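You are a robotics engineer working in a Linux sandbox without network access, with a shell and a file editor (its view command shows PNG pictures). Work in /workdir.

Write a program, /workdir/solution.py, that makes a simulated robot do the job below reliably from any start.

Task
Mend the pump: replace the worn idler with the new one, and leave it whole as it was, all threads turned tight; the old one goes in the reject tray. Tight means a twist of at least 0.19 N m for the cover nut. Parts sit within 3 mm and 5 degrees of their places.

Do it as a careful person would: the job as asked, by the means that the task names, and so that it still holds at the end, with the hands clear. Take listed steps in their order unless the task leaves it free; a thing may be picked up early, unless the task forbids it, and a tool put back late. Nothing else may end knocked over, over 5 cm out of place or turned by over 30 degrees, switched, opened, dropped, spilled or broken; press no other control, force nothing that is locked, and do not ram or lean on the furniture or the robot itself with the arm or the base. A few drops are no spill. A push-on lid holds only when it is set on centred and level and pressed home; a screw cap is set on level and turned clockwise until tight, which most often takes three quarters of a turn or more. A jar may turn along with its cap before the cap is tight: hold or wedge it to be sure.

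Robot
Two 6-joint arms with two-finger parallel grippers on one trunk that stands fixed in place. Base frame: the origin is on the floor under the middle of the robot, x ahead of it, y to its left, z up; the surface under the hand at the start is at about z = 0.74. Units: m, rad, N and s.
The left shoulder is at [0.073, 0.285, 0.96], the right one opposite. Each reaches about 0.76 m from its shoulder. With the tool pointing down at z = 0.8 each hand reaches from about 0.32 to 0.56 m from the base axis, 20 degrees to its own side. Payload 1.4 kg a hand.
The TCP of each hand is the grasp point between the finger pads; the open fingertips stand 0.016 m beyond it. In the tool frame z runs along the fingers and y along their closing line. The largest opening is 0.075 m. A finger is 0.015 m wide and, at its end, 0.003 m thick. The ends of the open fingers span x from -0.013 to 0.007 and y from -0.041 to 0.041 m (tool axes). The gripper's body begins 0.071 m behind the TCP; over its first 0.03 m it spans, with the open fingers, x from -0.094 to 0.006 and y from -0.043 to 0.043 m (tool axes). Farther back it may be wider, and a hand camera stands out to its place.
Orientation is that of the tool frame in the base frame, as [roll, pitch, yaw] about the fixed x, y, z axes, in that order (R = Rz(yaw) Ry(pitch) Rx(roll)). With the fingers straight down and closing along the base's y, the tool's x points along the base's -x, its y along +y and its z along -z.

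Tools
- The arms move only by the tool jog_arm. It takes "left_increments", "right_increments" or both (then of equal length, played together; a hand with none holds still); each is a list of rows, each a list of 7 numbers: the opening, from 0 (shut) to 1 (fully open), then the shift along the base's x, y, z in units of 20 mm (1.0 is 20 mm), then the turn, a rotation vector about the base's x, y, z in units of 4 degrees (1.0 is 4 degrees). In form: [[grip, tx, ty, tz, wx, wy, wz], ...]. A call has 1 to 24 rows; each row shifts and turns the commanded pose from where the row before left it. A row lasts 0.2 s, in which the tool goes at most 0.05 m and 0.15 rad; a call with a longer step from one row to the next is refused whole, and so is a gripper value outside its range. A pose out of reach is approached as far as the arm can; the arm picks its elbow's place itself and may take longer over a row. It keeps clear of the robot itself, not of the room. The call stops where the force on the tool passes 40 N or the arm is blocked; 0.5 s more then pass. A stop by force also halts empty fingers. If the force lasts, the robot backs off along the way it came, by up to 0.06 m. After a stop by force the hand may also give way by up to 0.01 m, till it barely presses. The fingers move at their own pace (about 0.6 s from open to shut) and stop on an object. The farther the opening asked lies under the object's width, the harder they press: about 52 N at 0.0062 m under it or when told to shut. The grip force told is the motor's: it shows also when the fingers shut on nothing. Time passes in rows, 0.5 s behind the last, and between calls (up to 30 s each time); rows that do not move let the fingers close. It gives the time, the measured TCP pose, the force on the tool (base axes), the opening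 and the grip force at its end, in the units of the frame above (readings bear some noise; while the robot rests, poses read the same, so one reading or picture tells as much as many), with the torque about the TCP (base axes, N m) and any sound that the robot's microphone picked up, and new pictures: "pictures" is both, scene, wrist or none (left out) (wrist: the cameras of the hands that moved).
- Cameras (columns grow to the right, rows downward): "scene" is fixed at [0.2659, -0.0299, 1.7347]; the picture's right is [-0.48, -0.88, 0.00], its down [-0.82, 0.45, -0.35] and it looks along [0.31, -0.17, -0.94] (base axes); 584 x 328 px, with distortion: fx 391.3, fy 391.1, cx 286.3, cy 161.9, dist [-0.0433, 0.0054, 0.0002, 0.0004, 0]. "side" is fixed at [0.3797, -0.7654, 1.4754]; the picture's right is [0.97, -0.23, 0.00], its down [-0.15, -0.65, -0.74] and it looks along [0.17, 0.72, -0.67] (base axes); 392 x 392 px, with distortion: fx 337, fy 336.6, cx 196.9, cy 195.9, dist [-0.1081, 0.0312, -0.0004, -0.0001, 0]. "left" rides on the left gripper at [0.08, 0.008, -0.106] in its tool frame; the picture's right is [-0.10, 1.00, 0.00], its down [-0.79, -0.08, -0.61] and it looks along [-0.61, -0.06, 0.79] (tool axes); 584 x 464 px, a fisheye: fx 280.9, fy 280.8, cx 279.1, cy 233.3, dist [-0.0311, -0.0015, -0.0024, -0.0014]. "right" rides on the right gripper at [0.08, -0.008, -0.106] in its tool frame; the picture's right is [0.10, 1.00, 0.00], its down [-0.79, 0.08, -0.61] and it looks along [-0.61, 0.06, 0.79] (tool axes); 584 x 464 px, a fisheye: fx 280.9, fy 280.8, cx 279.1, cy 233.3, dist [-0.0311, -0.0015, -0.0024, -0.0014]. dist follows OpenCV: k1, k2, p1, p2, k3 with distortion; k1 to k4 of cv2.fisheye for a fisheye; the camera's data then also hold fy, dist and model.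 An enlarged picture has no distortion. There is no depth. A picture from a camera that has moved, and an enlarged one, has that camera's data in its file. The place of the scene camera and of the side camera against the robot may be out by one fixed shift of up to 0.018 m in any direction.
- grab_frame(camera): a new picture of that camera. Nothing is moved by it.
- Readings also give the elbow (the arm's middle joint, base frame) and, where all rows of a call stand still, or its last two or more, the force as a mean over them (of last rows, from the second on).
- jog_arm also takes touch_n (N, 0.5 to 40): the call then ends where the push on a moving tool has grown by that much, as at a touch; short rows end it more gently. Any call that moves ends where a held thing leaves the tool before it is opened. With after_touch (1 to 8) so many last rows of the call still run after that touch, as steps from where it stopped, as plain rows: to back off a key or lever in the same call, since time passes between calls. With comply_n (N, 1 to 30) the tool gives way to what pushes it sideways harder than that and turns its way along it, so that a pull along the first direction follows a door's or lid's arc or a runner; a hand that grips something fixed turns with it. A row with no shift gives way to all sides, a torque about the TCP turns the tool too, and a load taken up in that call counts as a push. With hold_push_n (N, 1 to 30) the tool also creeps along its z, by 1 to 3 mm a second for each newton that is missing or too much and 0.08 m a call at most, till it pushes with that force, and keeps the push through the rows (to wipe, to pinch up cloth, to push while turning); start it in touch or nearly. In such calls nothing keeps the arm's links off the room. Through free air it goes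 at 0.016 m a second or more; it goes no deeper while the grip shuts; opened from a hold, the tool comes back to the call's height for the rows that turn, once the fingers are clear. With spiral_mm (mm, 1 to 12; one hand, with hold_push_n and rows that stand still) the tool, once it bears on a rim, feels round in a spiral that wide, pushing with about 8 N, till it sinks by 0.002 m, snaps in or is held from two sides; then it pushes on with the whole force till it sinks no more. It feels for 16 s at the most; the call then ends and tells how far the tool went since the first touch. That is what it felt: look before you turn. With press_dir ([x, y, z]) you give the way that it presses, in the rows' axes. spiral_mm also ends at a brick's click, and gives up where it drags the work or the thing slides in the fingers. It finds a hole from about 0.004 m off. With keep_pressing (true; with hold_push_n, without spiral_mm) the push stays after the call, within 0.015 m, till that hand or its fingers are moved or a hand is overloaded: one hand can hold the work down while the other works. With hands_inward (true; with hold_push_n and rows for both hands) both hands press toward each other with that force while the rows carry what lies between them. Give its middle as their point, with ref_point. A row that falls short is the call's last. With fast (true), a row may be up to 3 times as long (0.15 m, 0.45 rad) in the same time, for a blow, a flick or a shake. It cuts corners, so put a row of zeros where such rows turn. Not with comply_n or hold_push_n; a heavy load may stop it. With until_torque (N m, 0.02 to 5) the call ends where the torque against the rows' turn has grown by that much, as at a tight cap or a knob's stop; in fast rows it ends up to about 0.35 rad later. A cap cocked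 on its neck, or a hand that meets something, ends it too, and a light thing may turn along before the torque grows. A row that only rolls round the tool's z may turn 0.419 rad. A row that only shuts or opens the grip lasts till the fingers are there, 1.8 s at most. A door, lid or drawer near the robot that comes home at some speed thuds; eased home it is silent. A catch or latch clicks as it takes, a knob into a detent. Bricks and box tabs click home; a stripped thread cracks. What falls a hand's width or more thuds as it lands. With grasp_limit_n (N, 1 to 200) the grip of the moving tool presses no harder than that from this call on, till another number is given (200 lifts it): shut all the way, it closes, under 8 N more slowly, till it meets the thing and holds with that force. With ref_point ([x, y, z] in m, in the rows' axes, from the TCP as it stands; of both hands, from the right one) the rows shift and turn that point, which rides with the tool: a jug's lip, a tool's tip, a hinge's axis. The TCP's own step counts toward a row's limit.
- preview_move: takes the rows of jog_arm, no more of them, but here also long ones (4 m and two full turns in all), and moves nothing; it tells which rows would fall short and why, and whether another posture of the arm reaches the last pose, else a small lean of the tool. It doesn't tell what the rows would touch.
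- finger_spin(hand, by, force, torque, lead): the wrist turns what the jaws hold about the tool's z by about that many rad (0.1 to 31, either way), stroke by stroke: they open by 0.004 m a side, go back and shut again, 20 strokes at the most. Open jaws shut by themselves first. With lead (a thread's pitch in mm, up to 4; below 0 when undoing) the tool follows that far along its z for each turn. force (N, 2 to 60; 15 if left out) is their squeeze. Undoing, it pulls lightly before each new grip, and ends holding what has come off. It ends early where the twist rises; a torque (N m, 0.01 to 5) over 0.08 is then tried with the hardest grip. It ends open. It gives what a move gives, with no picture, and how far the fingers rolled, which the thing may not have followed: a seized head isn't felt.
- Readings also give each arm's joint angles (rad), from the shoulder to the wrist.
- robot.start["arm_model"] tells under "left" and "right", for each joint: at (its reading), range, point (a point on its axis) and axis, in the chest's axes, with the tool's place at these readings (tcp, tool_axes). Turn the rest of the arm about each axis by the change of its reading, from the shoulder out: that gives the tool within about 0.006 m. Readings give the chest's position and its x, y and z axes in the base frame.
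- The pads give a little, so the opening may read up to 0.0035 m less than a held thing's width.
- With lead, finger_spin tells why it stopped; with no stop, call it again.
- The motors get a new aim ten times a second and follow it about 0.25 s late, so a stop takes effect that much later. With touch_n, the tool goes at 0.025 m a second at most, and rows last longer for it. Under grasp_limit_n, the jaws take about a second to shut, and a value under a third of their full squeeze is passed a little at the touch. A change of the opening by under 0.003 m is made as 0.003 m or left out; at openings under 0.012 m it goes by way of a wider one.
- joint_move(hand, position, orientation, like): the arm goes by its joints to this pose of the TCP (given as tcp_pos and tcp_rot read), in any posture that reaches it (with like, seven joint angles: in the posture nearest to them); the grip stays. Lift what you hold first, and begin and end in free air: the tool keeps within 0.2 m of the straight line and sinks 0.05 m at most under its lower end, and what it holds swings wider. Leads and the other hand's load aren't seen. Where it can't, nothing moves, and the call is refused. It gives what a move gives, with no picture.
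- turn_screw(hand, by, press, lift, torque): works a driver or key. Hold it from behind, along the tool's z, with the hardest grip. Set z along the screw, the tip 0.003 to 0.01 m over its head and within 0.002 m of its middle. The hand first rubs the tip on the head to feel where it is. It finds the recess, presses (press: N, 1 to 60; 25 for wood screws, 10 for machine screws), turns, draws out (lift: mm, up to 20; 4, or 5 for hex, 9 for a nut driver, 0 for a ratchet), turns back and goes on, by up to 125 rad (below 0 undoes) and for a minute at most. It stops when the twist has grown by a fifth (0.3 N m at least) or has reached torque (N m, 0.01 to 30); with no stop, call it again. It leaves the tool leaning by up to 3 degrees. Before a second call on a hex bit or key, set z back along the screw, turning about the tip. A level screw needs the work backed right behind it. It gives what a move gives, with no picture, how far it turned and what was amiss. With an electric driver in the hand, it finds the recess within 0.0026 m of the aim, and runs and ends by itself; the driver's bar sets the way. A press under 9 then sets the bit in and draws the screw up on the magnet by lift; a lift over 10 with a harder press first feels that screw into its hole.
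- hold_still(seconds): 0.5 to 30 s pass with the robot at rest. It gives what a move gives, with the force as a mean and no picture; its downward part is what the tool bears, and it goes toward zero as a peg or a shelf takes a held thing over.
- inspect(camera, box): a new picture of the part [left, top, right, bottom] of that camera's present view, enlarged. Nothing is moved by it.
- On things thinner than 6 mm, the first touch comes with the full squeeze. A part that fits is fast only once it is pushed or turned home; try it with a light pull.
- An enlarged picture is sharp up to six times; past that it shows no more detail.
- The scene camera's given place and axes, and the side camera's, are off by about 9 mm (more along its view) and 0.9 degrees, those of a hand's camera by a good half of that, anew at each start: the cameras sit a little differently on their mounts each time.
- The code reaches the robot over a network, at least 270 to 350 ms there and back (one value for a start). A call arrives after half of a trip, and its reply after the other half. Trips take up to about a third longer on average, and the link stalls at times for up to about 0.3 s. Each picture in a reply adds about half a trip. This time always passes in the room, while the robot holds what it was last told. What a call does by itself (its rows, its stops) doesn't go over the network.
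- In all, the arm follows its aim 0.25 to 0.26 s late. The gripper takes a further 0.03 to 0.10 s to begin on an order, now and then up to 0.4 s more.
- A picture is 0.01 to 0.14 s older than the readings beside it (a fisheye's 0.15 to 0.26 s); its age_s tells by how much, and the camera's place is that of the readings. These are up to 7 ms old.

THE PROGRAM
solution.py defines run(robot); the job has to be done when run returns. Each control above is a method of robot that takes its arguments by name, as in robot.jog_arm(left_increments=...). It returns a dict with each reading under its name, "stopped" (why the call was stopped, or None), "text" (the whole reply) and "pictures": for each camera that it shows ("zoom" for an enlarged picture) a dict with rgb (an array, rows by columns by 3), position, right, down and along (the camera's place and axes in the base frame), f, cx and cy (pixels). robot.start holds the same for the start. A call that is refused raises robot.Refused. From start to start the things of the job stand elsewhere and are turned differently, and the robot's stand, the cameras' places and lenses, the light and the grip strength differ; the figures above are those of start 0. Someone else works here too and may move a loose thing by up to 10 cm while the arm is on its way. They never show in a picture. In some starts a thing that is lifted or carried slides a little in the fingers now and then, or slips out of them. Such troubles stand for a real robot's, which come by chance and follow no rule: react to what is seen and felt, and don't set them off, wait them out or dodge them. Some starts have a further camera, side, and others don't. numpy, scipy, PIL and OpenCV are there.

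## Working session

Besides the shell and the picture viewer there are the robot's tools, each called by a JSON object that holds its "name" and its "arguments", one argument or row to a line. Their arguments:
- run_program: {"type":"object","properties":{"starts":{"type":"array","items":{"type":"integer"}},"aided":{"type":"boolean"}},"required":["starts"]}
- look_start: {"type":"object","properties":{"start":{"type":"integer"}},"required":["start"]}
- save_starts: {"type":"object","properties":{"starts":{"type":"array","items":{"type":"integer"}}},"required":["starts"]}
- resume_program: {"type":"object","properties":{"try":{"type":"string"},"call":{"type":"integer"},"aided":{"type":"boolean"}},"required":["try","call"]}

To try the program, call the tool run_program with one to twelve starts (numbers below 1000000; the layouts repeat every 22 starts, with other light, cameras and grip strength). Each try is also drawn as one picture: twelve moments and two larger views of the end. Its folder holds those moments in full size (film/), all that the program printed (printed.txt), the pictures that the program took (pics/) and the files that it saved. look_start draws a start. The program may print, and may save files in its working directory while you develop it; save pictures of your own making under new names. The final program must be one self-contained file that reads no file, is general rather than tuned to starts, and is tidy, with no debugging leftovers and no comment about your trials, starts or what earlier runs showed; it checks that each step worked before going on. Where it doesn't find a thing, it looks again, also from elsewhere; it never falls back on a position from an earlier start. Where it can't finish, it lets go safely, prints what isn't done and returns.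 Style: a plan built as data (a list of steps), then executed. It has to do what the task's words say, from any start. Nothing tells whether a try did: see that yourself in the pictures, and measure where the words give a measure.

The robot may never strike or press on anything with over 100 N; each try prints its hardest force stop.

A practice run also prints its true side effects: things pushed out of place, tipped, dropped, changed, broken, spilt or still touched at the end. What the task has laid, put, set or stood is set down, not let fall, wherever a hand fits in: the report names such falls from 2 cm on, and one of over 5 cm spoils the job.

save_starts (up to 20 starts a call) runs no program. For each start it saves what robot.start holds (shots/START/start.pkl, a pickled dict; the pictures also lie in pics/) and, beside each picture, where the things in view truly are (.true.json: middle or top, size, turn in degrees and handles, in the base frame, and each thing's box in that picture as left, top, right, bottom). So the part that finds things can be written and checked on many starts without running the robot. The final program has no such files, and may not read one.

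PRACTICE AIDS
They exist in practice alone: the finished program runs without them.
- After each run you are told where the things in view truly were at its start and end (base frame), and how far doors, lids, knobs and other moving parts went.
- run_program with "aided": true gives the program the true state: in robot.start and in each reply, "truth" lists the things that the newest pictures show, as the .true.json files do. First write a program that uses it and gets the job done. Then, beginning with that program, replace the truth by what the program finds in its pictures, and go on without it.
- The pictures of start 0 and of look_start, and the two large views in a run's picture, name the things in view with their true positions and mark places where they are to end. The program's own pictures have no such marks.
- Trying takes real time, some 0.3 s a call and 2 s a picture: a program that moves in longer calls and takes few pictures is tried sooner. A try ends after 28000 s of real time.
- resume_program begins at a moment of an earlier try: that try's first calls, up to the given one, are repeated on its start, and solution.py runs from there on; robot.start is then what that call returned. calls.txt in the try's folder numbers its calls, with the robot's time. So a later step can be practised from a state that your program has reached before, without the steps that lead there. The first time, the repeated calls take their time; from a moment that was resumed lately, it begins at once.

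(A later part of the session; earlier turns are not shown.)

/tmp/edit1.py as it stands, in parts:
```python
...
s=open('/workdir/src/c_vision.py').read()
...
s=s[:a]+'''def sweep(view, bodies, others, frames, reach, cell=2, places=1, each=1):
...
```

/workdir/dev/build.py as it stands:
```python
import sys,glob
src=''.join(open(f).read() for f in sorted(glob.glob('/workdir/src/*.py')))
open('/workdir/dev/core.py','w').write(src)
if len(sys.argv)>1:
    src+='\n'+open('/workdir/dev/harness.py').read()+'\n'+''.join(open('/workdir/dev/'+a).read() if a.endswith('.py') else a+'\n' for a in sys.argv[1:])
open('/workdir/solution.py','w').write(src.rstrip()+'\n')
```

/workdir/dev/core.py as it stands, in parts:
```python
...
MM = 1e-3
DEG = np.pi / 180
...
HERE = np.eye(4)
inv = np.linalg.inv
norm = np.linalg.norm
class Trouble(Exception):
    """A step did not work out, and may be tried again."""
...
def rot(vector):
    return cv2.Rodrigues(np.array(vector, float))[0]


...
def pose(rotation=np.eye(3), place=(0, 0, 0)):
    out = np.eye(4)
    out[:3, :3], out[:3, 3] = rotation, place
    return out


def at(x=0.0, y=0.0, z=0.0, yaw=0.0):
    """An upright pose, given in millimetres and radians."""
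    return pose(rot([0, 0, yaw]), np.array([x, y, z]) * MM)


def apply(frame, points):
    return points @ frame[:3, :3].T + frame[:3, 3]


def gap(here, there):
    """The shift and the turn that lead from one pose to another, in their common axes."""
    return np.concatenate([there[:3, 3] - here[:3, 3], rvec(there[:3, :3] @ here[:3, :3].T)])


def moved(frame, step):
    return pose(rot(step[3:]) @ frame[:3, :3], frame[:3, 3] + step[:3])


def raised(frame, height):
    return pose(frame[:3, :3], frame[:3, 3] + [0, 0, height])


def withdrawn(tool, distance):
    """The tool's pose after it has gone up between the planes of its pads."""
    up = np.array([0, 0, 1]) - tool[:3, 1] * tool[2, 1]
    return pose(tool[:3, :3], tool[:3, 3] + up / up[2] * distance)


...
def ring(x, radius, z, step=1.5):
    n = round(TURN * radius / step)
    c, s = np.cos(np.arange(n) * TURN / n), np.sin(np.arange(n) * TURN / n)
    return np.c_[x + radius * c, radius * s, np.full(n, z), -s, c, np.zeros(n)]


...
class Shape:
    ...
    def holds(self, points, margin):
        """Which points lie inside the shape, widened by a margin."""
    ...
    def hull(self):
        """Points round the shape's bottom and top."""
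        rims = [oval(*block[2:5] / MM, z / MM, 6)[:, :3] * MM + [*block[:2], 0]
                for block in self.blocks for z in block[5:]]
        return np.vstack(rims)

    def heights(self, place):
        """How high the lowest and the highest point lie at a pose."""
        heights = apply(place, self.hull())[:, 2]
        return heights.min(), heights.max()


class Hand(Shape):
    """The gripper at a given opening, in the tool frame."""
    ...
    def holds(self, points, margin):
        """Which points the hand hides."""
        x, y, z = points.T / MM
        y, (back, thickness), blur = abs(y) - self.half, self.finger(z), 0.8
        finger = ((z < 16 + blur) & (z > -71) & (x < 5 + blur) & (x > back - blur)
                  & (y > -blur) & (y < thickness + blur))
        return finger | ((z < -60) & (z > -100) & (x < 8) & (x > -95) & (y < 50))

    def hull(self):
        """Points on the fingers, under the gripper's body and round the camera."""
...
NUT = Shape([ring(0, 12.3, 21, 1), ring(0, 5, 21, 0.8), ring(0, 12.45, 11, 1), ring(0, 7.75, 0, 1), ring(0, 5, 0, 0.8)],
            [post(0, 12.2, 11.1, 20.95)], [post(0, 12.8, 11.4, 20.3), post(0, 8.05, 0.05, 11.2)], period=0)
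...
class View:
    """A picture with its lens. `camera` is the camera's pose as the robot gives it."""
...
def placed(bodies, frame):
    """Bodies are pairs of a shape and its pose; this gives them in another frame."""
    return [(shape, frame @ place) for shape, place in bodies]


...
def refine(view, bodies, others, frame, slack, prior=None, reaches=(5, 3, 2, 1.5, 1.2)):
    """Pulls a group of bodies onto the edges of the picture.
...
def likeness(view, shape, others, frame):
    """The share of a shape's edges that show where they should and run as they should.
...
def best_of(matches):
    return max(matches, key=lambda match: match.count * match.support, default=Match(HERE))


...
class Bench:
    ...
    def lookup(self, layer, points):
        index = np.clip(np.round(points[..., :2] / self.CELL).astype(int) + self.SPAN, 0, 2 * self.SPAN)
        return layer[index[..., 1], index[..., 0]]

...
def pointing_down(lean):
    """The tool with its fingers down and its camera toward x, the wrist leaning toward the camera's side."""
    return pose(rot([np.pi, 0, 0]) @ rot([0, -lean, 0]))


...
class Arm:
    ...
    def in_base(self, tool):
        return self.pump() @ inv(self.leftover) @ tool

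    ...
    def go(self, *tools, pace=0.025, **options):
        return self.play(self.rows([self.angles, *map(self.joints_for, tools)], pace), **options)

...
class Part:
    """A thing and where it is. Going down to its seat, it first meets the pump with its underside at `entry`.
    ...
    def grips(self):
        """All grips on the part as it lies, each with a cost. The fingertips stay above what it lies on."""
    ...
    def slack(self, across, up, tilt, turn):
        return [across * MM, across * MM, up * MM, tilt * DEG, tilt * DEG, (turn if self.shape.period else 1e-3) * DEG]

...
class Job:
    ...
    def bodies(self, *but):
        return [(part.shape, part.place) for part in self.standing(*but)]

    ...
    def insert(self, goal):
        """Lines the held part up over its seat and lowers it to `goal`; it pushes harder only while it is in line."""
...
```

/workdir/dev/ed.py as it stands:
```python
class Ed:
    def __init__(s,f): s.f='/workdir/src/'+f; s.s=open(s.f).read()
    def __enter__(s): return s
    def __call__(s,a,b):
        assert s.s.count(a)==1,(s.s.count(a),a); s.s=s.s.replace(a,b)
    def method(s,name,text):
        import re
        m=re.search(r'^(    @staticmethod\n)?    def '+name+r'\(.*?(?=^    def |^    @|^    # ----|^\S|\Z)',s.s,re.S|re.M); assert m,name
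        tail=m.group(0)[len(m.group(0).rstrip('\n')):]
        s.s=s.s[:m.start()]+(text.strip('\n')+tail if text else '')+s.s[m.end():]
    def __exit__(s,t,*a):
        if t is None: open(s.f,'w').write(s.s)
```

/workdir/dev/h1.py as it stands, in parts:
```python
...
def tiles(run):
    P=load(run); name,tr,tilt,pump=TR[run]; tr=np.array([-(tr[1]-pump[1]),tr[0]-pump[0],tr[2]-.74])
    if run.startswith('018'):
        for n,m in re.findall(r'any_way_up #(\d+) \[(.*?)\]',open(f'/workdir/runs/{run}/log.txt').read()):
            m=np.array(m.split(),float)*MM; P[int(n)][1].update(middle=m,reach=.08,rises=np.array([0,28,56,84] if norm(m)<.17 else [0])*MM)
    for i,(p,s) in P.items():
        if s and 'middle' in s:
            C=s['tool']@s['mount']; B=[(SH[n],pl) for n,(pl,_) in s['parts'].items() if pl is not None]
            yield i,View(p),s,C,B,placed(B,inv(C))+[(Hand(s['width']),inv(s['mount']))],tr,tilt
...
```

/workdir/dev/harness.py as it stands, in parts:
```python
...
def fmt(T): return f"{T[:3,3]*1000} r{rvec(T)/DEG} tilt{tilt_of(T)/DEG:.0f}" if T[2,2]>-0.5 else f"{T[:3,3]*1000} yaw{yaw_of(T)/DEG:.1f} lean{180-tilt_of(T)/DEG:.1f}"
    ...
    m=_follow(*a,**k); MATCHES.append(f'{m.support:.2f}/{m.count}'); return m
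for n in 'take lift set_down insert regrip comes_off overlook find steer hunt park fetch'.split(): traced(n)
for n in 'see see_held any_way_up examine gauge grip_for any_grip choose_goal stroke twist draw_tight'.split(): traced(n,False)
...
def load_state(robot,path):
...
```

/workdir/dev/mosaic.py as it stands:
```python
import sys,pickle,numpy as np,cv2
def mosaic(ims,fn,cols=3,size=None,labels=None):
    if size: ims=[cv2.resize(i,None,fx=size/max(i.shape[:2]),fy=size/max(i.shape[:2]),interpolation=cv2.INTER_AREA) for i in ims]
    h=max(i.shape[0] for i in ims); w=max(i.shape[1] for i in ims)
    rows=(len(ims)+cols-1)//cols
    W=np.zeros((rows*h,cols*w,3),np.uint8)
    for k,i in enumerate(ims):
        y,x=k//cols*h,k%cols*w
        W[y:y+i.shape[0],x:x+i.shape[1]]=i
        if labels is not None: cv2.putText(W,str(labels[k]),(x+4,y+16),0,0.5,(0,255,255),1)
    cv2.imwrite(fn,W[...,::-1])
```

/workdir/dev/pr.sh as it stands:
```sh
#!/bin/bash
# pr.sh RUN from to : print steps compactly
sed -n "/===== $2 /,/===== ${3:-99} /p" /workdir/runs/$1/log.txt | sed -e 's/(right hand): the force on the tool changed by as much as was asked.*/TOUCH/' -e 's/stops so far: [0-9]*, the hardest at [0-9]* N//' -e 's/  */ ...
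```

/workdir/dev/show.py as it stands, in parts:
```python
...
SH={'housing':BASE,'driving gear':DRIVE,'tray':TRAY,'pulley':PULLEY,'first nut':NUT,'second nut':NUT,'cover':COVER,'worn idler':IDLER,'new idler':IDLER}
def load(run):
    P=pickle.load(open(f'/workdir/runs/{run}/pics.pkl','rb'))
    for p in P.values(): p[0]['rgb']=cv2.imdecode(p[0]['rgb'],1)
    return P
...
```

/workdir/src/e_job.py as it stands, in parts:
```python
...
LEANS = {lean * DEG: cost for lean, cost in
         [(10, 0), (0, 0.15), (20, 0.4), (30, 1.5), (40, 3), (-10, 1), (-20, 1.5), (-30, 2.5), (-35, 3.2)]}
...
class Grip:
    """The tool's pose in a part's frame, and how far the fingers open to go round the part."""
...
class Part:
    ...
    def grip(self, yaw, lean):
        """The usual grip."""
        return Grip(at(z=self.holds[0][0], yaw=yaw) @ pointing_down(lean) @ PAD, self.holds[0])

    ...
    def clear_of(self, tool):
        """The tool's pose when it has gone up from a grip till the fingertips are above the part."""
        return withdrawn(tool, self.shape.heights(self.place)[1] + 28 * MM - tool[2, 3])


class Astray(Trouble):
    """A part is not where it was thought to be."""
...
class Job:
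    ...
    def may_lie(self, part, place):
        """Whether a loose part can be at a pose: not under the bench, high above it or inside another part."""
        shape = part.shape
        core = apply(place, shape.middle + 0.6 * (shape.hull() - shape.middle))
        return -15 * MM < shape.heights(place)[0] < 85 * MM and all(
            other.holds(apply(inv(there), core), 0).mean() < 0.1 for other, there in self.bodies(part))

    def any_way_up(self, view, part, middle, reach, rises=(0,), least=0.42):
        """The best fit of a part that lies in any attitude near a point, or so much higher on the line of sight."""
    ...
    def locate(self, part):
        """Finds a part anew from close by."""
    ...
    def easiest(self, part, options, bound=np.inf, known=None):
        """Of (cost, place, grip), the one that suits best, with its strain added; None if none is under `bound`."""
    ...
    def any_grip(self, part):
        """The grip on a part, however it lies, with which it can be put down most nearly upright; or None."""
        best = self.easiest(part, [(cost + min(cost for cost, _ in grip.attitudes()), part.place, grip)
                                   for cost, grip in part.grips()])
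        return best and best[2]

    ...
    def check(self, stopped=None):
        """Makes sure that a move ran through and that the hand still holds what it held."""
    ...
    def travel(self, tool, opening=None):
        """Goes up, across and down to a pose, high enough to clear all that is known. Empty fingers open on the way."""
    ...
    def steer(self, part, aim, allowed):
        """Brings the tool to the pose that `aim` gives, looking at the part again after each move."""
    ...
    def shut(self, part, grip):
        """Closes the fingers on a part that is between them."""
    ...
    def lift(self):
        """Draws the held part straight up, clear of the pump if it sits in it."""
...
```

```bash
cd /workdir && W=210 dev/pr.sh 024_start1 5 | head -150
```

```text
===== 5 unscrew ('second nut',) #295 t0 cpu0
ASTRAY second nut state 295
> find(second nut) #295 t0
  > overlook([ -35.19 -149.26 199.74] yaw-48.0 lean3.2) #295 t0
    see #298 0.82/641 jump [-1.44 -1.17 0.04] r[0.28 0.1 0.13] tool [ -39.12 -149.33 198.59] yaw-47.1 lean2.7
  = overlook([ -35.19 -149.26 199.74] yaw-48.0 lean3.2) -> .
  > hunt(second nut, .) #299 t600.0
    any_way_up #300 [-72. -36. 10.5] 0.86/174 like 0.84 [-69.51 -42.05 33.5 ] yaw-77.5 lean0.6
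  = hunt(second nut, .) -> True
FOUND 300 [-69.51 -42.05 33.5 ] yaw-37.5 lean0.6 base [429.06 -33.98 763.64]
TRUTH [('cover nut', [0.428, -0.031, 0.762], 180), ('cover nut', [0.475, -0.253, 0.75], 0)]
> park(second nut) #300 t600.0
  = any_grip(second nut) -> grip w25 o45 [1.02 7.75 4.44] r[ 29.13 -33.24 78.73] tilt41
  > take(second nut, grip w25 o45 [1.02 7.75 4.44] r[ 29.13 -33.24 78.73] tilt41) #300 t600.0
    examine #303 second nut True 0.84/170 guess [-69.51 -42.05 33.5 ] -> [-72.59 -41.68 33.71] yaw-37.5 lean0.4
    > steer(second nut, ., 0.0030) #303 t610.6
      examine #305 second nut True 0.87/180 guess [-72.59 -41.68 33.71] -> [-70.73 -40.8 33.5 ] yaw-37.5 lean0.5
    > steer(second nut, ., 0.0012) #305 t614.0
      examine #307 second nut True 0.79/165 guess [-70.73 -40.8 33.5 ] -> [-70.78 -40.52 33.14] yaw-37.5 lean0.4
    #309 {'grasp_limit_n': 60} t620.4 F[-0.2, 0.0, 2.9] M[-0.01, -0.03, -0.03] w0.0244 g57.0 
  > lift() #309 t620.4
    #310 {'touch_n': 25} t622.0 F[0.2, 0.6, -2.1] M[-0.01, -0.03, 0.02] w0.0244 g56.4 
  = choose_goal(.) -> [-107.11 -137.24 17.23] r[ 56.01 114.38 93.16] tilt105
  > set_down([-107.11 -137.24 17.23] r[ 56.01 114.38 93.16] tilt105) #310 t622.0
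    #311 {} t625.4 F[0.3, -0.2, -1.6] M[0.01, -0.04, 0.01] w0.0 g43.8 stopped in row 3 (right hand): the held thing left the tool; the commanded pose is now the measured one
Setback: the second nut left the fingers.
ASTRAY second nut state 311
> find(second nut) #311 t625.4
  > overlook([ -8.83 -128.2 199.33] yaw-53.7 lean3.0) #311 t625.4
    see #314 0.90/677 jump [-0.38 0.52 0.56] r[ 0.33 -0.01 -0.09] tool [ -9.18 -126.01 199.08] yaw-54.8 lean3.0
  = overlook([ -8.83 -128.2 199.33] yaw-53.7 lean3.0) -> .
  > hunt(second nut, .) #315 t630.5
    any_way_up #316 [-18. -60. 10.5] 0.82/154 like 0.73 [-30.07 -59.44 8.69] r[25.49 62.97 -1.38] tilt68
  = hunt(second nut, .) -> True
FOUND 316 [-30.07 -59.44 8.69] r[ 91.63 -29.84 142.55] tilt68 base [407.26 -81.9 752.71]
TRUTH [('cover nut', [0.407, -0.079, 0.752], 68), ('cover nut', [0.475, -0.253, 0.75], 0)]
> park(second nut) #316 t630.5
  = any_grip(second nut) -> None
  > take(second nut, None) #316 t630.5
Setback: there is no way to grip the second nut.
> park(second nut) #316 t630.5
  = any_grip(second nut) -> None
  > take(second nut, None) #316 t630.5
Setback: there is no way to grip the second nut.
> park(second nut) #316 t630.5
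  = any_grip(second nut) -> None
  > take(second nut, None) #316 t630.5
Setback: there is no way to grip the second nut.
> park(second nut) #316 t630.5
  = any_grip(second nut) -> None
  > take(second nut, None) #316 t630.5
Setback: there is no way to grip the second nut.
> park(second nut) #316 t630.5
  = any_grip(second nut) -> None
  > take(second nut, None) #316 t630.5
Setback: there is no way to grip the second nut.
> park(second nut) #316 t630.5
  = any_grip(second nut) -> None
  > take(second nut, None) #316 t630.5
Setback: there is no way to grip the second nut.
> park(second nut) #316 t630.5
  = any_grip(second nut) -> None
  > take(second nut, None) #316 t630.5
Setback: there is no way to grip the second nut.
> park(second nut) #316 t630.5
  = any_grip(second nut) -> None
  > take(second nut, None) #316 t630.5
Setback: there is no way to grip the second nut.
> park(second nut) #316 t630.5
  = any_grip(second nut) -> None
  > take(second nut, None) #316 t630.5
Setback: there is no way to grip the second nut.
Traceback (most recent call last):
<run_path>.Hopeless: the step keeps failing
```

```bash
cd /workdir/dev && cat > off.py <<'E'
import sys,pickle,time; sys.path.insert(0,'/workdir/dev')
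exec(open('/workdir/dev/core.py').read())
exec(open('/workdir/dev/harness.py').read())
class Stub:
    start=None; n=0; t=0; pics={}; log=[]
    class Refused(Exception): pass
def offline(path):
    r=Stub(); job,index=load_state(r,'/workdir/runs/'+path); return job
E
cat > g1.py <<'E'
from off import *
job=offline('024_start1/state_311.pkl'); nut=job.parts['second nut']; nut.lost=False
nut.place=pose(rot(np.array([91.63,-29.84,142.55])*DEG),np.array([-30.07,-59.44,8.69])*MM)
print('axis',nut.place[:3,2],'middle',apply(nut.place,NUT.middle)*1e3)
from collections import Counter
cn=Counter(); t0=time.time(); G=nut.grips(); print(len(G),time.time()-t0)
for cost,g in G:
    tool=nut.place@g.tool; arm=job.arm
    roll=arm.chain.roll(arm.in_base(tool))
    room=min(arm.room(tool),arm.room(raised(tool,max(nut.entry+.045-tool[2,3],.03))))
    pts=apply(tool,Hand(g.opening).hull()); pts=pts[pts[:,2]<.105]
    away=pts[norm(pts[:,:2]-tool[:2,3],axis=1)>.043]
    hit=[any(s.holds(apply(inv(t),pts),m*MM).any() for s,t in job.bodies(nut)) for m in (0,1,2.5)]
    why=('roll'*int(abs(roll)>2.1),'room'*int(room<.04),'low'*int((away[:,2]<.012).any()),'hit%d'%sum(hit))
    cn[(round(g.width*1e3),)+why]+=1
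    if not hit[0] and abs(roll)<2.1: print(round(g.width*1e3),round(g.opening*1e3),fmt(tool),'roll %.0f room %.2f'%(roll/DEG,room),why)
for k in sorted(cn): print(k,cn[k])
E
python3 g1.py; python3 show.py 024_start1 2 500 315 316
```

```text
axis [ 0.85 -0.36  0.38] middle [-21.1  -63.21  12.63]
338 0.07325935363769531
20 30 [-28.04 -68.8   23.08] yaw-104.4 lean46.1 roll 48 room 0.31 ('', '', '', 'hit2')
20 30 [-28.01 -69.09  22.73] yaw-103.7 lean48.6 roll 47 room 0.30 ('', '', 'low', 'hit2')
(20, '', '', '', 'hit2') 1
(20, '', '', '', 'hit3') 17
(20, '', '', 'low', 'hit2') 1
(20, '', 'room', '', 'hit3') 41
(20, '', 'room', 'low', 'hit3') 9
(20, 'roll', '', '', 'hit3') 27
(20, 'roll', '', 'low', 'hit3') 7
(20, 'roll', 'room', '', 'hit2') 4
(20, 'roll', 'room', '', 'hit3') 15
(25, '', '', '', 'hit3') 74
(25, '', '', 'low', 'hit3') 4
(25, '', 'room', '', 'hit3') 30
(25, 'roll', 'room', '', 'hit3') 96
(25, 'roll', 'room', 'low', 'hit3') 12
```

View /workdir/dev/m1.png

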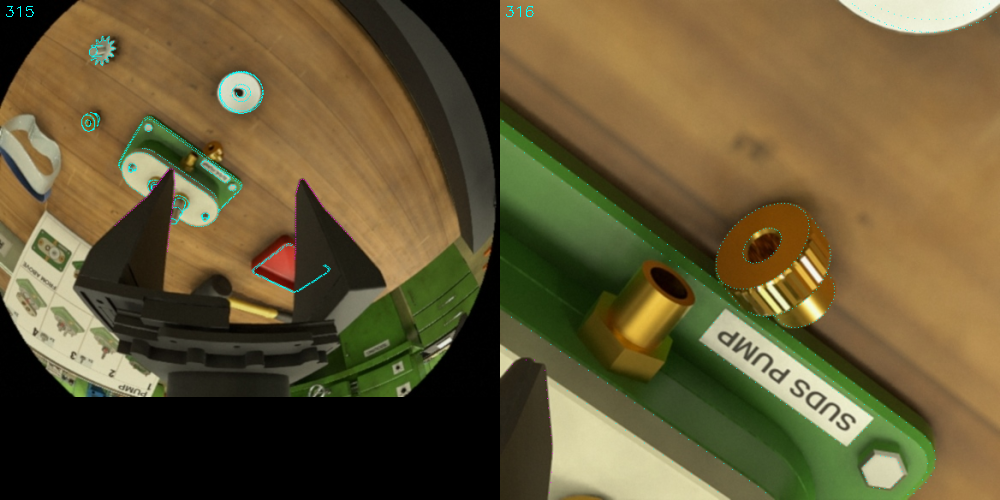

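```bash
cd /workdir/dev && cat > x1.py <<'E'
from ed import Ed
with Ed('e_job.py') as e:
    e('''    def turns(self):
''','''    def pushes(self, ahead):
        """Poses of the shut hand, as grips with a cost, from which it can push the part in a level direction."""
        hull, fingers, pushes = apply(self.place, self.shape.hull()), Hand(0).hull(), []
        low, high = self.shape.heights(self.place)
        for depth, side, (lean, cost) in product((0.8, 0.6, 0.4, 0.25), range(-90, 91, 30), LEANS.items()):
            tip = np.r_[apply(self.place, self.shape.middle)[:2], high - depth * (high - low)]
            tool = pose(rot([0, 0, np.arctan2(ahead[1], ahead[0]) + side * DEG]), tip) @ pointing_down(lean) @ at(z=-16)
            points = apply(tool, fingers)
            overlap = (points[points[:, 2] < high + 2 * MM] @ ahead).max() - (hull @ ahead).min()
            tool[:3, 3] -= ahead * (overlap + 2 * MM)
            pushes.append((0.3 * cost + 2 * (0.8 - depth), Grip(inv(self.place) @ tool, (0, 0, None), 0)))
        return pushes

    def turns(self):
''')
    e.method('take','''
    def reach(self, part, grip):
        """Comes down over a part till the fingers are where a grip needs them."""
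        arm = self.arm
        if grip is None:
            raise Trouble(f"there is no way to grip the {part.name}")
        self.travel(raised(part.clear_of(part.place @ grip.tool), 10 * MM), grip.opening)
        self.locate(part)
        self.steer(part, lambda: part.clear_of(part.place @ grip.tool), 3 * MM)
        self.steer(part, lambda: withdrawn(part.place @ grip.tool, 4 * MM), 1.2 * MM)
        self.check(arm.go(withdrawn(arm.tool, (part.place @ grip.tool)[2, 3] - arm.tool[2, 3]), pace=0.003))

    def take(self, part, grip):
        self.reach(part, grip)
        self.shut(part, grip)

    def nudge(self, part):
        """Pushes a part that lies too close to something to be gripped out into the open."""
        arm, clearance, options, steps = self.arm, self.bench.clearance(self.bodies(part)), [], {}
        for ahead in ring(0, 1, 0, 15 * DEG)[:, :3]:
            path = [moved(part.place, np.r_[ahead * way, 0.0, 0, 0]) for way in np.arange(1, 5) * 10 * MM]
            if all(self.may_lie(part, place) for place in path):
                for cost, push in part.pushes(ahead):
                    options.append((cost + 100 * max(0, 0.03 - self.bench.lookup(clearance, path[-1][:3, 3])),
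                                    part.place, push))
                    steps[push] = gap(part.place, path[-1])
        best = self.easiest(part, options)
        self.reach(part, best and best[2])
        arm.go(moved(arm.tool, steps[best[2]]), pace=0.003, touch_n=10)
        self.check(arm.go(part.clear_of(arm.tool), pace=0.006))
        part.place = moved(part.place, steps[best[2]])
        raise Astray(part, "had to be pushed clear")
''')
    e('''                self.take(part, self.any_grip(part))
                self.lift()
''','''                grip = self.any_grip(part)
                if grip is None and not part.seated:
                    self.nudge(part)
                self.take(part, grip)
                self.lift()
''')
E
python3 x1.py; sed -i "s/for n in 'take lift /for n in 'take nudge lift /" harness.py; cd ..; python3 dev/build.py; cd dev; cat > g2.py <<'E'
from off import *
job=offline('024_start1/state_311.pkl'); nut=job.parts['second nut']; nut.lost=False
nut.place=pose(rot(np.array([91.63,-29.84,142.55])*DEG),np.array([-30.07,-59.44,8.69])*MM)
def reach(part,g): print(fmt(part.place@g.tool),'tip',apply(part.place@g.tool,np.array([0,0,.016]))*1e3,time.time()-t0); raise SystemExit
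job.reach=reach; t0=time.time(); job.nudge(nut)
E
python3 g2.py; cd ..;  python3 dev/build.py STOP_AFTER=6 "RESUME='024_start1/state_311.pkl'"; cat runs/024_start1/calls.txt | tail -12; head -3 runs/024_start1/calls.txt
```

```text
> nudge(second nut) #311 t0
[-39.03 -52.86  27.81] yaw60.0 lean0.0 tip [-39.03 -52.86  11.81] 3.8933956623077393
305 614.4 s inspect
306 617.3 s jog_arm
307 617.6 s inspect
308 619.2 s jog_arm
309 620.4 s jog_arm
310 622.0 s jog_arm
311 625.4 s jog_arm
312 626.5 s jog_arm
313 630.5 s jog_arm
314 630.9 s inspect
315 631.8 s grab_frame
316 633.1 s inspect
1 2.9 s jog_arm
2 5.0 s jog_arm
3 5.3 s inspect
```

{"name": "resume_program", "arguments": {
  "try": "runs/024_start1",
  "call": 311,
  "aided": true
}}

```text
start 1: the program ran to its end; ended at 675 s after 25 calls; force stops 0; side effects: none; picture: runs/025_start1/film.png
truly, at the start (base frame, m): idler middle [0.379, -0.291, 0.76], turned -85.0 degrees; pump cover middle [0.47, -0.1, 0.792], turned -90.0 degrees; pump pulley middle [0.47, -0.082, 0.83], turned -90.0 degrees; cover nut middle [0.47, -0.042, 0.806], turned -90.0 degrees; cover nut middle [0.47, -0.158, 0.806], turned -90.0 degrees; worn idler middle [0.471, -0.119, 0.784], turned 75.0 degrees; pump scrap top [0.495, 0.17, 0.744], turned -87.0 degrees; reject tray middle [0.495, 0.17, 0.754], turned -87.0 degrees; safety goggles middle [0.625, -0.36, 0.777], turned -102.0 degrees
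truly, at the end (base frame, m): driving gear middle [0.47, -0.082, 0.802], turned -90.0 degrees; idler middle [0.379, -0.291, 0.76], turned -85.0 degrees; pump cover middle [0.47, -0.1, 0.792], turned -90.0 degrees; pump pulley middle [0.325, -0.107, 0.748], turned -89.0 degrees; cover nut middle [0.353, 0.015, 0.752], turned 50.0 degrees; cover nut middle [0.475, -0.253, 0.75], turned -21.0 degrees; worn idler middle [0.471, -0.119, 0.784], turned 75.0 degrees; pump scrap top [0.495, 0.17, 0.744], turned -87.0 degrees; reject tray middle [0.495, 0.17, 0.754], turned -87.0 degrees; rubber mallet middle [0.655, 0.23, 0.769], turned -86.0 degrees; safety goggles middle [0.625, -0.36, 0.777], turned -102.0 degrees
ASTRAY second nut state 311
FOUND 316 [-74.54 -38.67  33.16] yaw-37.6 lean0.6 base [432.15 -28.8  762.55]
TRUTH [('cover nut', [0.431, -0.026, 0.762], 180), ('cover nut', [0.475, -0.253, 0.75], 0)]
TypeError: can't multiply sequence by non-int of type 'numpy.bool'
```

```bash
cd /workdir && W=210 dev/pr.sh 025_start1 5 | head -150
```

```text
===== 5 unscrew ('second nut',) #311 t0 cpu0
ASTRAY second nut state 311
> find(second nut) #311 t0
  > overlook([ -8.83 -128.2 199.33] yaw-53.7 lean3.0) #311 t0
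    see #314 0.87/679 jump [0.02 0.08 0.46] r[ 0.23 -0.1 -0.03] tool [ -9.4 -125.7 202.1] yaw-55.0 lean3.0
  = overlook([ -8.83 -128.2 199.33] yaw-53.7 lean3.0) -> .
  > hunt(second nut, .) #315 t629.8
    any_way_up #316 [-78. -34. 10.5] 0.88/178 like 0.85 [-74.54 -38.67 33.16] yaw-77.6 lean0.6
  = hunt(second nut, .) -> True
FOUND 316 [-74.54 -38.67 33.16] yaw-37.6 lean0.6 base [432.15 -28.8 762.55]
TRUTH [('cover nut', [0.431, -0.026, 0.762], 180), ('cover nut', [0.475, -0.253, 0.75], 0)]
> park(second nut) #316 t629.8
  = any_grip(second nut) -> grip w25 o45 [1.03 7.73 4.37] r[ 29.05 -33.19 78.67] tilt41
  > take(second nut, grip w25 o45 [1.03 7.73 4.37] r[ 29.05 -33.19 78.67] tilt41) #316 t629.8
    examine #319 second nut True 0.88/180 guess [-74.54 -38.67 33.16] -> [-77.76 -37.91 34.16] yaw-37.6 lean0.5
    > steer(second nut, ., 0.0030) #319 t640.5
      examine #321 second nut True 0.90/186 guess [-77.76 -37.91 34.16] -> [-75.29 -37.2 34.07] yaw-37.6 lean0.5
      examine #323 second nut True 0.91/188 guess [-75.29 -37.2 34.07] -> [-75.29 -36.93 34.08] yaw-37.6 lean0.4
    > steer(second nut, ., 0.0012) #323 t647.2
      examine #325 second nut True 0.81/169 guess [-75.29 -36.93 34.08] -> [-75.56 -37.44 33.78] yaw-37.6 lean0.1
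    #327 {'grasp_limit_n': 60} t653.6 F[-1.2, 0.5, 2.1] M[-0.04, -0.01, -0.02] w0.0244 g56.7 
  > lift() #327 t653.6
    #328 {'touch_n': 25} t655.2 F[0.6, 0.9, -2.6] M[0.02, -0.04, -0.01] w0.0244 g57.0 
  = choose_goal(.) -> [-122.15 -122.23 17.17] r[ 56.19 114.03 93.29] tilt105
  > set_down([-122.15 -122.23 17.17] r[ 56.19 114.03 93.29] tilt105) #328 t655.2
    #332 {'touch_n': 6} t669.2 F[-2.4, 0.0, 3.7] M[0.0, -0.01, -0.01] w0.0244 g57.1 
    #333 {'touch_n': 6} t671.2 F[-1.1, 1.5, 2.8] M[0.02, 0.0, 0.0] w0.0244 g57.1 stopped in row 6 TOUCH
Traceback (most recent call last):
TypeError: can't multiply sequence by non-int of type 'numpy.bool'
```

```bash
cd /workdir/dev && cat > h11.py <<'E'
from h1 import *
import glob,os
from collections import defaultdict
R=defaultdict(list)
for d in sorted(glob.glob('/workdir/runs/017_*'))[::2]:
    run=os.path.basename(d); P=load(run)
    for n,name in re.findall(r'examine #(\d+) (pulley|cover|tray|first nut|second nut|new idler|worn idler) True',open(d+'/log.txt').read()):
        p,s=P[int(n)]
        if not s or s['parts'][name][0] is None: continue
        v=View(p); C=s['tool']@s['mount']
        others=placed([(SH[k],pl) for k,(pl,_) in s['parts'].items() if pl is not None and k!=name],inv(C))+[(Hand(s['width']),inv(s['mount']))]
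        if s['held']: others.append((SH[s['held']],inv(s['mount'])@s['in_hand']))
        part=Part(name,SH[name]); m=refine(v,[(SH[name],HERE)],others,inv(C)@s['parts'][name][0],part.slack(10,4,.7,10))
        R[name.replace('first ','').replace('second ','')].append((likeness(v,SH[name],others,m.frame),m.support,run,n))
for k,v in R.items():
    a=np.array([x[:2] for x in v]); print(k,len(v),'like',np.percentile(a[:,0],[0,10,50,90]),'sup',np.percentile(a[:,1],[0,10,50,90]),sorted(v)[0][2:])
E
python3 h11.py; python3 show.py 025_start1 3 450 325 336 -raw
```

```text
tray 11 like [0.03 0.04 0.32 0.37] sup [0.45 0.57 0.73 0.92] ('017_start3', '16')
new idler 31 like [0.55 0.57 0.67 0.81] sup [0.66 0.69 0.76 0.88] ('017_start3', '384')
pulley 19 like [0.7  0.74 0.8  0.85] sup [0.74 0.82 0.84 0.87] ('017_start13', '54')
nut 59 like [0.1  0.56 0.81 0.87] sup [0.35 0.69 0.89 0.93] ('017_start1', '337')
cover 25 like [0.53 0.59 0.66 0.71] sup [0.8  0.82 0.84 0.86] ('017_start11', '330')
worn idler 5 like [0.52 0.54 0.58 0.66] sup [0.56 0.6  0.68 0.72] ('017_start13', '415')
```

View /workdir/dev/m1.png

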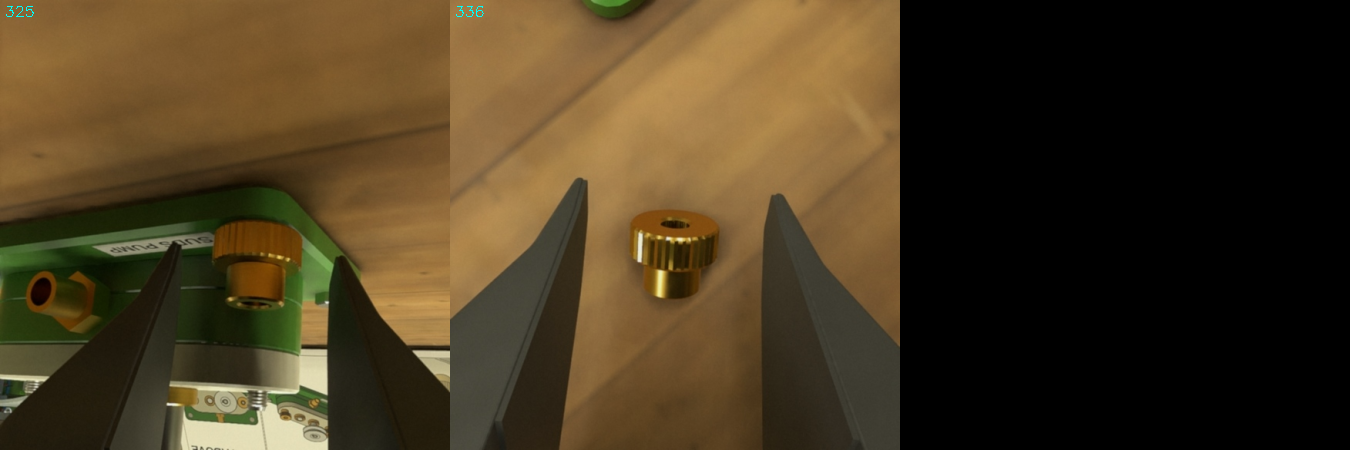

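```bash
cd /workdir/dev && cat > x1.py <<'E'
from ed import Ed
with Ed('e_job.py') as e:
    e('''        if match.support < 0.65 and part.holds:
            match = best_of([match] * (match.support > 0.55) + [self.any_way_up(view, part, middle, reach + 15 * MM)])
''','''        if part.holds and (rating := likeness(view, shape, others, match.frame)) < 0.55:
            other = self.any_way_up(view, part, middle, reach + 15 * MM, least=max(rating + 0.05, 0.42))
            match = other if other.count or rating < 0.35 else match
''')
E
python3 x1.py; cd ..;  python3 dev/build.py STOP_AFTER=6 "RESUME='024_start1/state_311.pkl'"
```

```text
(no output)
```

{"name": "resume_program", "arguments": {
  "try": "runs/024_start1",
  "call": 311,
  "aided": true
}}

```text
start 1: the program ran to its end; ended at 829 s after 105 calls; force stops 0; side effects: none; picture: runs/026_start1/film.png
truly, at the start (base frame, m): idler middle [0.379, -0.291, 0.76], turned -85.0 degrees; pump cover middle [0.47, -0.1, 0.792], turned -90.0 degrees; pump pulley middle [0.47, -0.082, 0.83], turned -90.0 degrees; cover nut middle [0.47, -0.042, 0.806], turned -90.0 degrees; cover nut middle [0.47, -0.158, 0.806], turned -90.0 degrees; worn idler middle [0.471, -0.119, 0.784], turned 75.0 degrees; pump scrap top [0.495, 0.17, 0.744], turned -87.0 degrees; reject tray middle [0.495, 0.17, 0.754], turned -87.0 degrees; safety goggles middle [0.625, -0.36, 0.777], turned -102.0 degrees
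truly, at the end (base frame, m): driving gear middle [0.47, -0.082, 0.801], turned -91.0 degrees; idler middle [0.379, -0.291, 0.76], turned -85.0 degrees; pump cover middle [0.47, -0.1, 0.792], turned -90.0 degrees; pump pulley middle [0.325, -0.107, 0.748], turned -89.0 degrees; cover nut middle [0.339, 0.012, 0.75], turned -137.0 degrees; cover nut middle [0.475, -0.253, 0.75], turned -21.0 degrees; worn idler middle [0.471, -0.119, 0.784], turned 75.0 degrees; pump scrap top [0.495, 0.17, 0.744], turned -87.0 degrees; reject tray middle [0.495, 0.17, 0.754], turned -87.0 degrees; rubber mallet middle [0.655, 0.23, 0.769], turned -86.0 degrees; safety goggles middle [0.625, -0.36, 0.777], turned -102.0 degrees
ASTRAY second nut state 311
FOUND 316 [-74.54 -38.68  33.17] yaw-37.6 lean0.6 base [432.13 -28.83 762.56]
TRUTH [('cover nut', [0.431, -0.026, 0.762], 180), ('cover nut', [0.475, -0.253, 0.75], 0)]
Setback: the second nut left the fingers.
ASTRAY second nut state 354
FOUND 359 [-60.05 -63.7   21.43] yaw128.3 lean0.4 base [405.79 -42.04 752.19]
TRUTH []
FINISHED #416 t827.9 cpu25
```

```bash
cd /workdir && W=210 dev/pr.sh 026_start1 5 | tail -n +20 | head -150
```

```text
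      examine #325 second nut True 0.80/166 guess [-74.52 -37.63 33.4 ] -> [-75.44 -37.01 33.86] yaw-37.6 lean0.0
      examine #327 second nut True 0.81/170 guess [-75.44 -37.01 33.86] -> [-75.66 -36.86 33.74] yaw-37.6 lean0.0
    #329 {'grasp_limit_n': 60} t656.7 F[-1.9, -2.4, 0.6] M[-0.01, -0.01, -0.04] w0.0245 g57.0 
  > lift() #329 t656.7
    #330 {'touch_n': 25} t658.3 F[0.5, 0.2, -1.8] M[0.04, -0.04, 0.0] w0.0245 g56.8 
  = choose_goal(.) -> [-122.17 -122.18 17.27] r[ 56.6 114.11 92.83] tilt105
  > set_down([-122.17 -122.18 17.27] r[ 56.6 114.11 92.83] tilt105) #330 t658.3
    #334 {'touch_n': 6} t672.7 F[-1.7, -1.1, 5.3] M[0.0, 0.01, -0.05] w0.0244 g56.9 
    #335 {'touch_n': 6} t674.7 F[-0.3, 1.1, 2.9] M[0.06, 0.06, -0.01] w0.0244 g57.0 stopped in row 6 TOUCH
    any_way_up #338 [-110.85 -116.51 14.55] 0.82/162 like 0.63 [-124.03 -129.02 9.36] r[-47.61 48.64 1.88] tilt68
    examine #338 second nut True 0.45/94 guess [-117.95 -123.94 16.67] -> [-124.03 -129.02 9.36] r[ 38.19 77.9 121.9 ] tilt68
  = any_grip(second nut) -> grip w25 o45 [ 0.69 4.98 22.88] yaw-97.9 lean48.1
  > take(second nut, grip w25 o45 [ 0.69 4.98 22.88] yaw-97.9 lean48.1) #338 t677.9
    examine #341 second nut True 0.97/148 guess [-124.03 -129.02 9.36] -> [-124.8 -127.79 9.4 ] r[ 38.34 77.69 121.83] tilt68
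    > steer(second nut, ., 0.0030) #341 t684.6
      examine #343 second nut True 0.95/144 guess [-124.8 -127.79 9.4 ] -> [-124.34 -126.89 8.65] r[ 38.38 77.67 121.81] tilt68
    > steer(second nut, ., 0.0012) #343 t688.0
      examine #345 second nut True 0.94/124 guess [-124.34 -126.89 8.65] -> [-123.48 -128.14 7.38] r[ 36.79 77.07 123.09] tilt67
      examine #347 second nut True 0.96/130 guess [-123.48 -128.14 7.38] -> [-123.85 -127.72 7.28] r[ 38.03 76.49 122.33] tilt67
      examine #349 second nut True 0.99/126 guess [-123.85 -127.72 7.28] -> [-124.03 -127.71 7.12] r[ 37.44 76.23 122.81] tilt67
    #351 {'grasp_limit_n': 60} t700.4 F[-1.5, -0.1, 0.5] M[-0.03, -0.03, -0.04] w0.0246 g56.8 
  > lift() #351 t700.4
    #352 {'touch_n': 25} t702.0 F[0.2, 0.1, -1.7] M[0.02, -0.01, 0.03] w0.0246 g56.3 
  = choose_goal(.) -> [ 107.71 -144.95 1.68] r[10.94 9.11 97.34] tilt13
  > set_down([ 107.71 -144.95 1.68] r[10.94 9.11 97.34] tilt13) #352 t702.0
    #354 {} t707.0 F[0.4, 0.3, 0.8] M[0.0, -0.01, 0.01] w0.0 g42.3 heard: thud | stopped in row 1 (right hand): the held thing left the tool; the commanded pose is now the measured one
Setback: the second nut left the fingers.
ASTRAY second nut state 354
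> find(second nut) #354 t707.0
  > overlook([ -63.11 -177.35 199.54] yaw-41.9 lean3.0) #354 t707.0
    see #357 0.88/681 jump [2.2 1.4 0.19] r[-0. 0.1 -0.2] tool [ -61.26 -175.29 198.27] yaw-41.4 lean3.0
  = overlook([ -63.11 -177.35 199.54] yaw-41.9 lean3.0) -> .
  > hunt(second nut, .) #358 t712.6
    any_way_up #359 [-58. -64. 10.5] 0.88/173 like 0.83 [-60.05 -63.7 21.43] yaw77.3 lean0.4
  = hunt(second nut, .) -> True
FOUND 359 [-60.05 -63.7 21.43] yaw128.3 lean0.4 base [405.79 -42.04 752.19]
TRUTH []
> park(second nut) #359 t712.6
  = any_grip(second nut) -> grip w25 o45 [-4.31 -3.41 3.04] r[ -25.07 -8.7 -139.84] tilt20
  > take(second nut, grip w25 o45 [-4.31 -3.41 3.04] r[ -25.07 -8.7 -139.84] tilt20) #359 t712.6
    examine #362 second nut True 0.88/175 guess [-60.05 -63.7 21.43] -> [-59.62 -60.04 20.03] yaw128.3 lean0.3
    > steer(second nut, ., 0.0030) #362 t722.8
      examine #364 second nut True 0.84/169 guess [-59.62 -60.04 20.03] -> [-60.37 -60.01 20.26] yaw128.3 lean0.1
    > steer(second nut, ., 0.0012) #364 t725.8
      examine #366 second nut True 0.81/164 guess [-60.37 -60.01 20.26] -> [-60.2 -61.03 20.5 ] yaw128.3 lean0.3
      examine #368 second nut True 0.82/167 guess [-60.2 -61.03 20.5 ] -> [-60.32 -60.72 20.23] yaw128.3 lean0.2
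    #370 {'grasp_limit_n': 60} t735.5 F[-1.0, -0.9, 7.9] M[-0.02, -0.08, -0.04] w0.0244 g57.2 
  > lift() #370 t735.5
    #371 {'touch_n': 25} t737.2 F[1.5, 1.0, -2.1] M[0.01, -0.02, -0.03] w0.0244 g57.1 
  = choose_goal(.) -> [-121.26 -135.99 21.84] yaw-97.6 lean55.6
  > set_down([-121.26 -135.99 21.84] yaw-97.6 lean55.6) #371 t737.2
    #374 {'touch_n': 6} t749.1 F[-2.6, -1.5, 4.3] M[0.05, 0.03, -0.03] w0.0244 g56.9 
    #375 {'touch_n': 6} t751.4 F[-0.7, 0.9, 2.4] M[0.02, -0.01, 0.0] w0.0244 g57.0 stopped in row 7 TOUCH
    any_way_up #378 [-110.03 -130.51 16.59] 1.00/166 like 1.00 [ -92.34 -116.42 23.19] yaw-179.7 lean0.2
    examine #378 second nut True 0.09/19 guess [-116.42 -136.92 21.92] -> [ -92.34 -116.42 23.19] yaw-96.7 lean0.2
  = any_grip(second nut) -> grip w25 o45 [ 4.75 -6.01 4.25] r[-17.94 -37.01 -49.57] tilt40
  > take(second nut, grip w25 o45 [ 4.75 -6.01 4.25] r[-17.94 -37.01 -49.57] tilt40) #378 t754.7
    examine #381 second nut True 0.85/171 guess [ -92.34 -116.42 23.19] -> [ -94.24 -114.07 20.94] yaw-96.7 lean0.1
    > steer(second nut, ., 0.0030) #381 t762.9
      examine #383 second nut True 0.86/177 guess [ -94.24 -114.07 20.94] -> [ -93.71 -113.56 20.85] yaw-96.7 lean0.1
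    > steer(second nut, ., 0.0012) #383 t765.8
      examine #385 second nut True 0.84/173 guess [ -93.71 -113.56 20.85] -> [ -93.23 -113.83 21. ] yaw-96.7 lean0.4
      examine #387 second nut True 0.85/176 guess [ -93.23 -113.83 21. ] -> [ -93.49 -113.64 20.9 ] yaw-96.7 lean0.5
    #389 {'grasp_limit_n': 60} t774.8 F[-0.3, -0.2, 1.3] M[-0.02, 0.03, -0.04] w0.0245 g56.9 
  > lift() #389 t774.8
    #390 {'touch_n': 25} t776.5 F[-1.2, 0.5, -2.4] M[0.04, -0.04, -0.04] w0.0245 g57.0 
  = choose_goal(.) -> [-122.18 -137.15 17.51] r[-112.25 6.75 -57.06] tilt105
  > set_down([-122.18 -137.15 17.51] r[-112.25 6.75 -57.06] tilt105) #390 t776.5
    #393 {'touch_n': 6} t787.3 F[-0.9, -1.8, 1.3] M[0.04, -0.05, -0.03] w0.0245 g56.7 stopped in row 10 TOUCH
    #394 {'touch_n': 6} t789.2 F[0.3, 4.1, 1.0] M[0.03, 0.0, 0.03] w0.0245 g56.9 stopped in row 5 TOUCH
    any_way_up #397 [-111.4 -132.49 16.15] 0.83/161 like 0.72 [-122.23 -147.8 9.59] r[-48.05 48.37 0.76] tilt68
    examine #397 second nut True 0.51/106 guess [-118.61 -139.74 18.53] -> [-122.23 -147.8 9.59] r[-73.74 4.11 -72.41] tilt68
  = any_grip(second nut) -> grip w25 o45 [ 3.12 -3.96 22.86] yaw128.3 lean48.2
  > take(second nut, grip w25 o45 [ 3.12 -3.96 22.86] yaw128.3 lean48.2) #397 t792.5
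    examine #400 second nut True 0.93/142 guess [-122.23 -147.8 9.59] -> [-123.17 -146.87 9.43] r[-73.96 4.77 -72.74] tilt68
    > steer(second nut, ., 0.0030) #400 t799.2
      examine #402 second nut True 0.95/144 guess [-123.17 -146.87 9.43] -> [-122.54 -145.98 8.15] r[-73.86 4.98 -72.9 ] tilt68
      examine #404 second nut True 0.95/143 guess [-122.54 -145.98 8.15] -> [-122.35 -146.76 7.53] r[-74.02 4.89 -72.79] tilt68
    > steer(second nut, ., 0.0012) #404 t805.5
      examine #406 second nut True 0.96/111 guess [-122.35 -146.76 7.53] -> [-122.72 -146.93 6.94] r[-72.23 4.3 -73.04] tilt67
    #408 {'grasp_limit_n': 60} t811.9 F[-0.1, -1.2, 1.0] M[-0.02, 0.02, -0.04] w0.0248 g56.6 
  > lift() #408 t811.9
    #409 {'touch_n': 25} t813.6 F[-0.1, 0.7, -2.4] M[-0.01, -0.05, -0.02] w0.0248 g57.5 
  = choose_goal(.) -> [-116.36 -131.49 1.5 ] r[-12.13 0.14 -83.04] tilt11
  > set_down([-116.36 -131.49 1.5 ] r[-12.13 0.14 -83.04] tilt11) #409 t813.6
    #412 {'touch_n': 6} t822.8 F[-1.1, -1.0, 2.4] M[0.0, 0.05, 0.01] w0.0248 g56.4 
    #413 {'touch_n': 6} t824.9 F[-1.0, 0.7, 2.4] M[0.03, 0.02, -0.02] w0.0248 g57.1 stopped in row 6 TOUCH
    examine #416 second nut True 1.00/116 1.00/116 guess [-112.03 -130.69 1.59] -> [-113.23 -131.38 2.73] r[ 0. 0. -82.51] tilt0
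FINISHED #416 t827.9 cpu25
```

```bash
cd /workdir/dev && cat > x1.py <<'E'
from ed import Ed
with Ed('e_job.py') as e:
    e('''            cost = 3 * norm(place) + 15 * max(0, norm((there - shoulder)[:2]) - 0.43) + 30 * max(0, 0.32 - there[0])
''','''            cost = (norm(place) + 2 * norm((place - part.place[:3, 3])[:2])
                    + 15 * max(0, norm((there - shoulder)[:2]) - 0.43) + 30 * max(0, 0.32 - there[0]))
''')
E
python3 x1.py; cd ..;  python3 dev/build.py "RESUME='017_start3/state_589.pkl'" "LOST='second nut'"
```

```text
(no output)
```

{"name": "resume_program", "arguments": {
  "try": "runs/017_start3",
  "call": 589,
  "aided": true
}}

```text
start 3: the program ran to its end; ended at 1898 s after 422 calls; force stops 0; side effects: none; picture: runs/027_start3/film.png
truly, at the start (base frame, m): idler middle [0.439, -0.271, 0.76], turned 76.0 degrees; pump cover middle [0.52, -0.25, 0.792], turned -90.0 degrees; pump pulley middle [0.52, -0.232, 0.83], turned -90.0 degrees; cover nut middle [0.52, -0.192, 0.806], turned -90.0 degrees; cover nut middle [0.52, -0.308, 0.806], turned -90.0 degrees; worn idler middle [0.521, -0.269, 0.784], turned 75.0 degrees; pump scrap top [0.545, 0.02, 0.744], turned -87.0 degrees; reject tray middle [0.545, 0.02, 0.754], turned -87.0 degrees
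truly, at the end (base frame, m): driving gear middle [0.52, -0.232, 0.801], turned -90.0 degrees; idler middle [0.52, -0.268, 0.784], turned -15.0 degrees; pump cover middle [0.519, -0.25, 0.792], turned -90.0 degrees; pump pulley middle [0.52, -0.232, 0.83], turned -93.0 degrees; cover nut middle [0.52, -0.192, 0.806], turned 83.0 degrees; cover nut middle [0.52, -0.308, 0.806], turned 74.0 degrees; worn idler middle [0.549, 0.018, 0.764], turned -179.0 degrees; pump scrap top [0.545, 0.02, 0.744], turned -87.0 degrees; reject tray middle [0.545, 0.02, 0.754], turned -87.0 degrees; rubber mallet middle [0.705, 0.08, 0.769], turned -86.0 degrees; safety goggles middle [0.675, -0.51, 0.777], turned -102.0 degrees
ASTRAY second nut state 589
FOUND 594 [-52.39  11.4   63.88] r[-24.85  63.71   0.11] tilt68 base [ 543.57 -201.21  804.37]
TRUTH [('cover nut', [0.535, -0.207, 0.807], 68), ('cover nut', [0.52, -0.308, 0.812], 0)]
Setback: the second nut had to be pushed clear.
ASTRAY second nut state 604
FOUND 609 [-89.15 -21.06  10.24] r[ 40.48 -54.96 -11.64] tilt68 base [ 502.24 -144.86  749.26]
TRUTH [('cover nut', [0.496, -0.152, 0.751], 68), ('cover nut', [0.52, -0.308, 0.812], 0)]
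= draw_tight(first nut, 0.1745) -> 0.4000
= draw_tight(second nut, 0.1745) -> 0.3900
FINISHED #1011 t1898.0 cpu80
```

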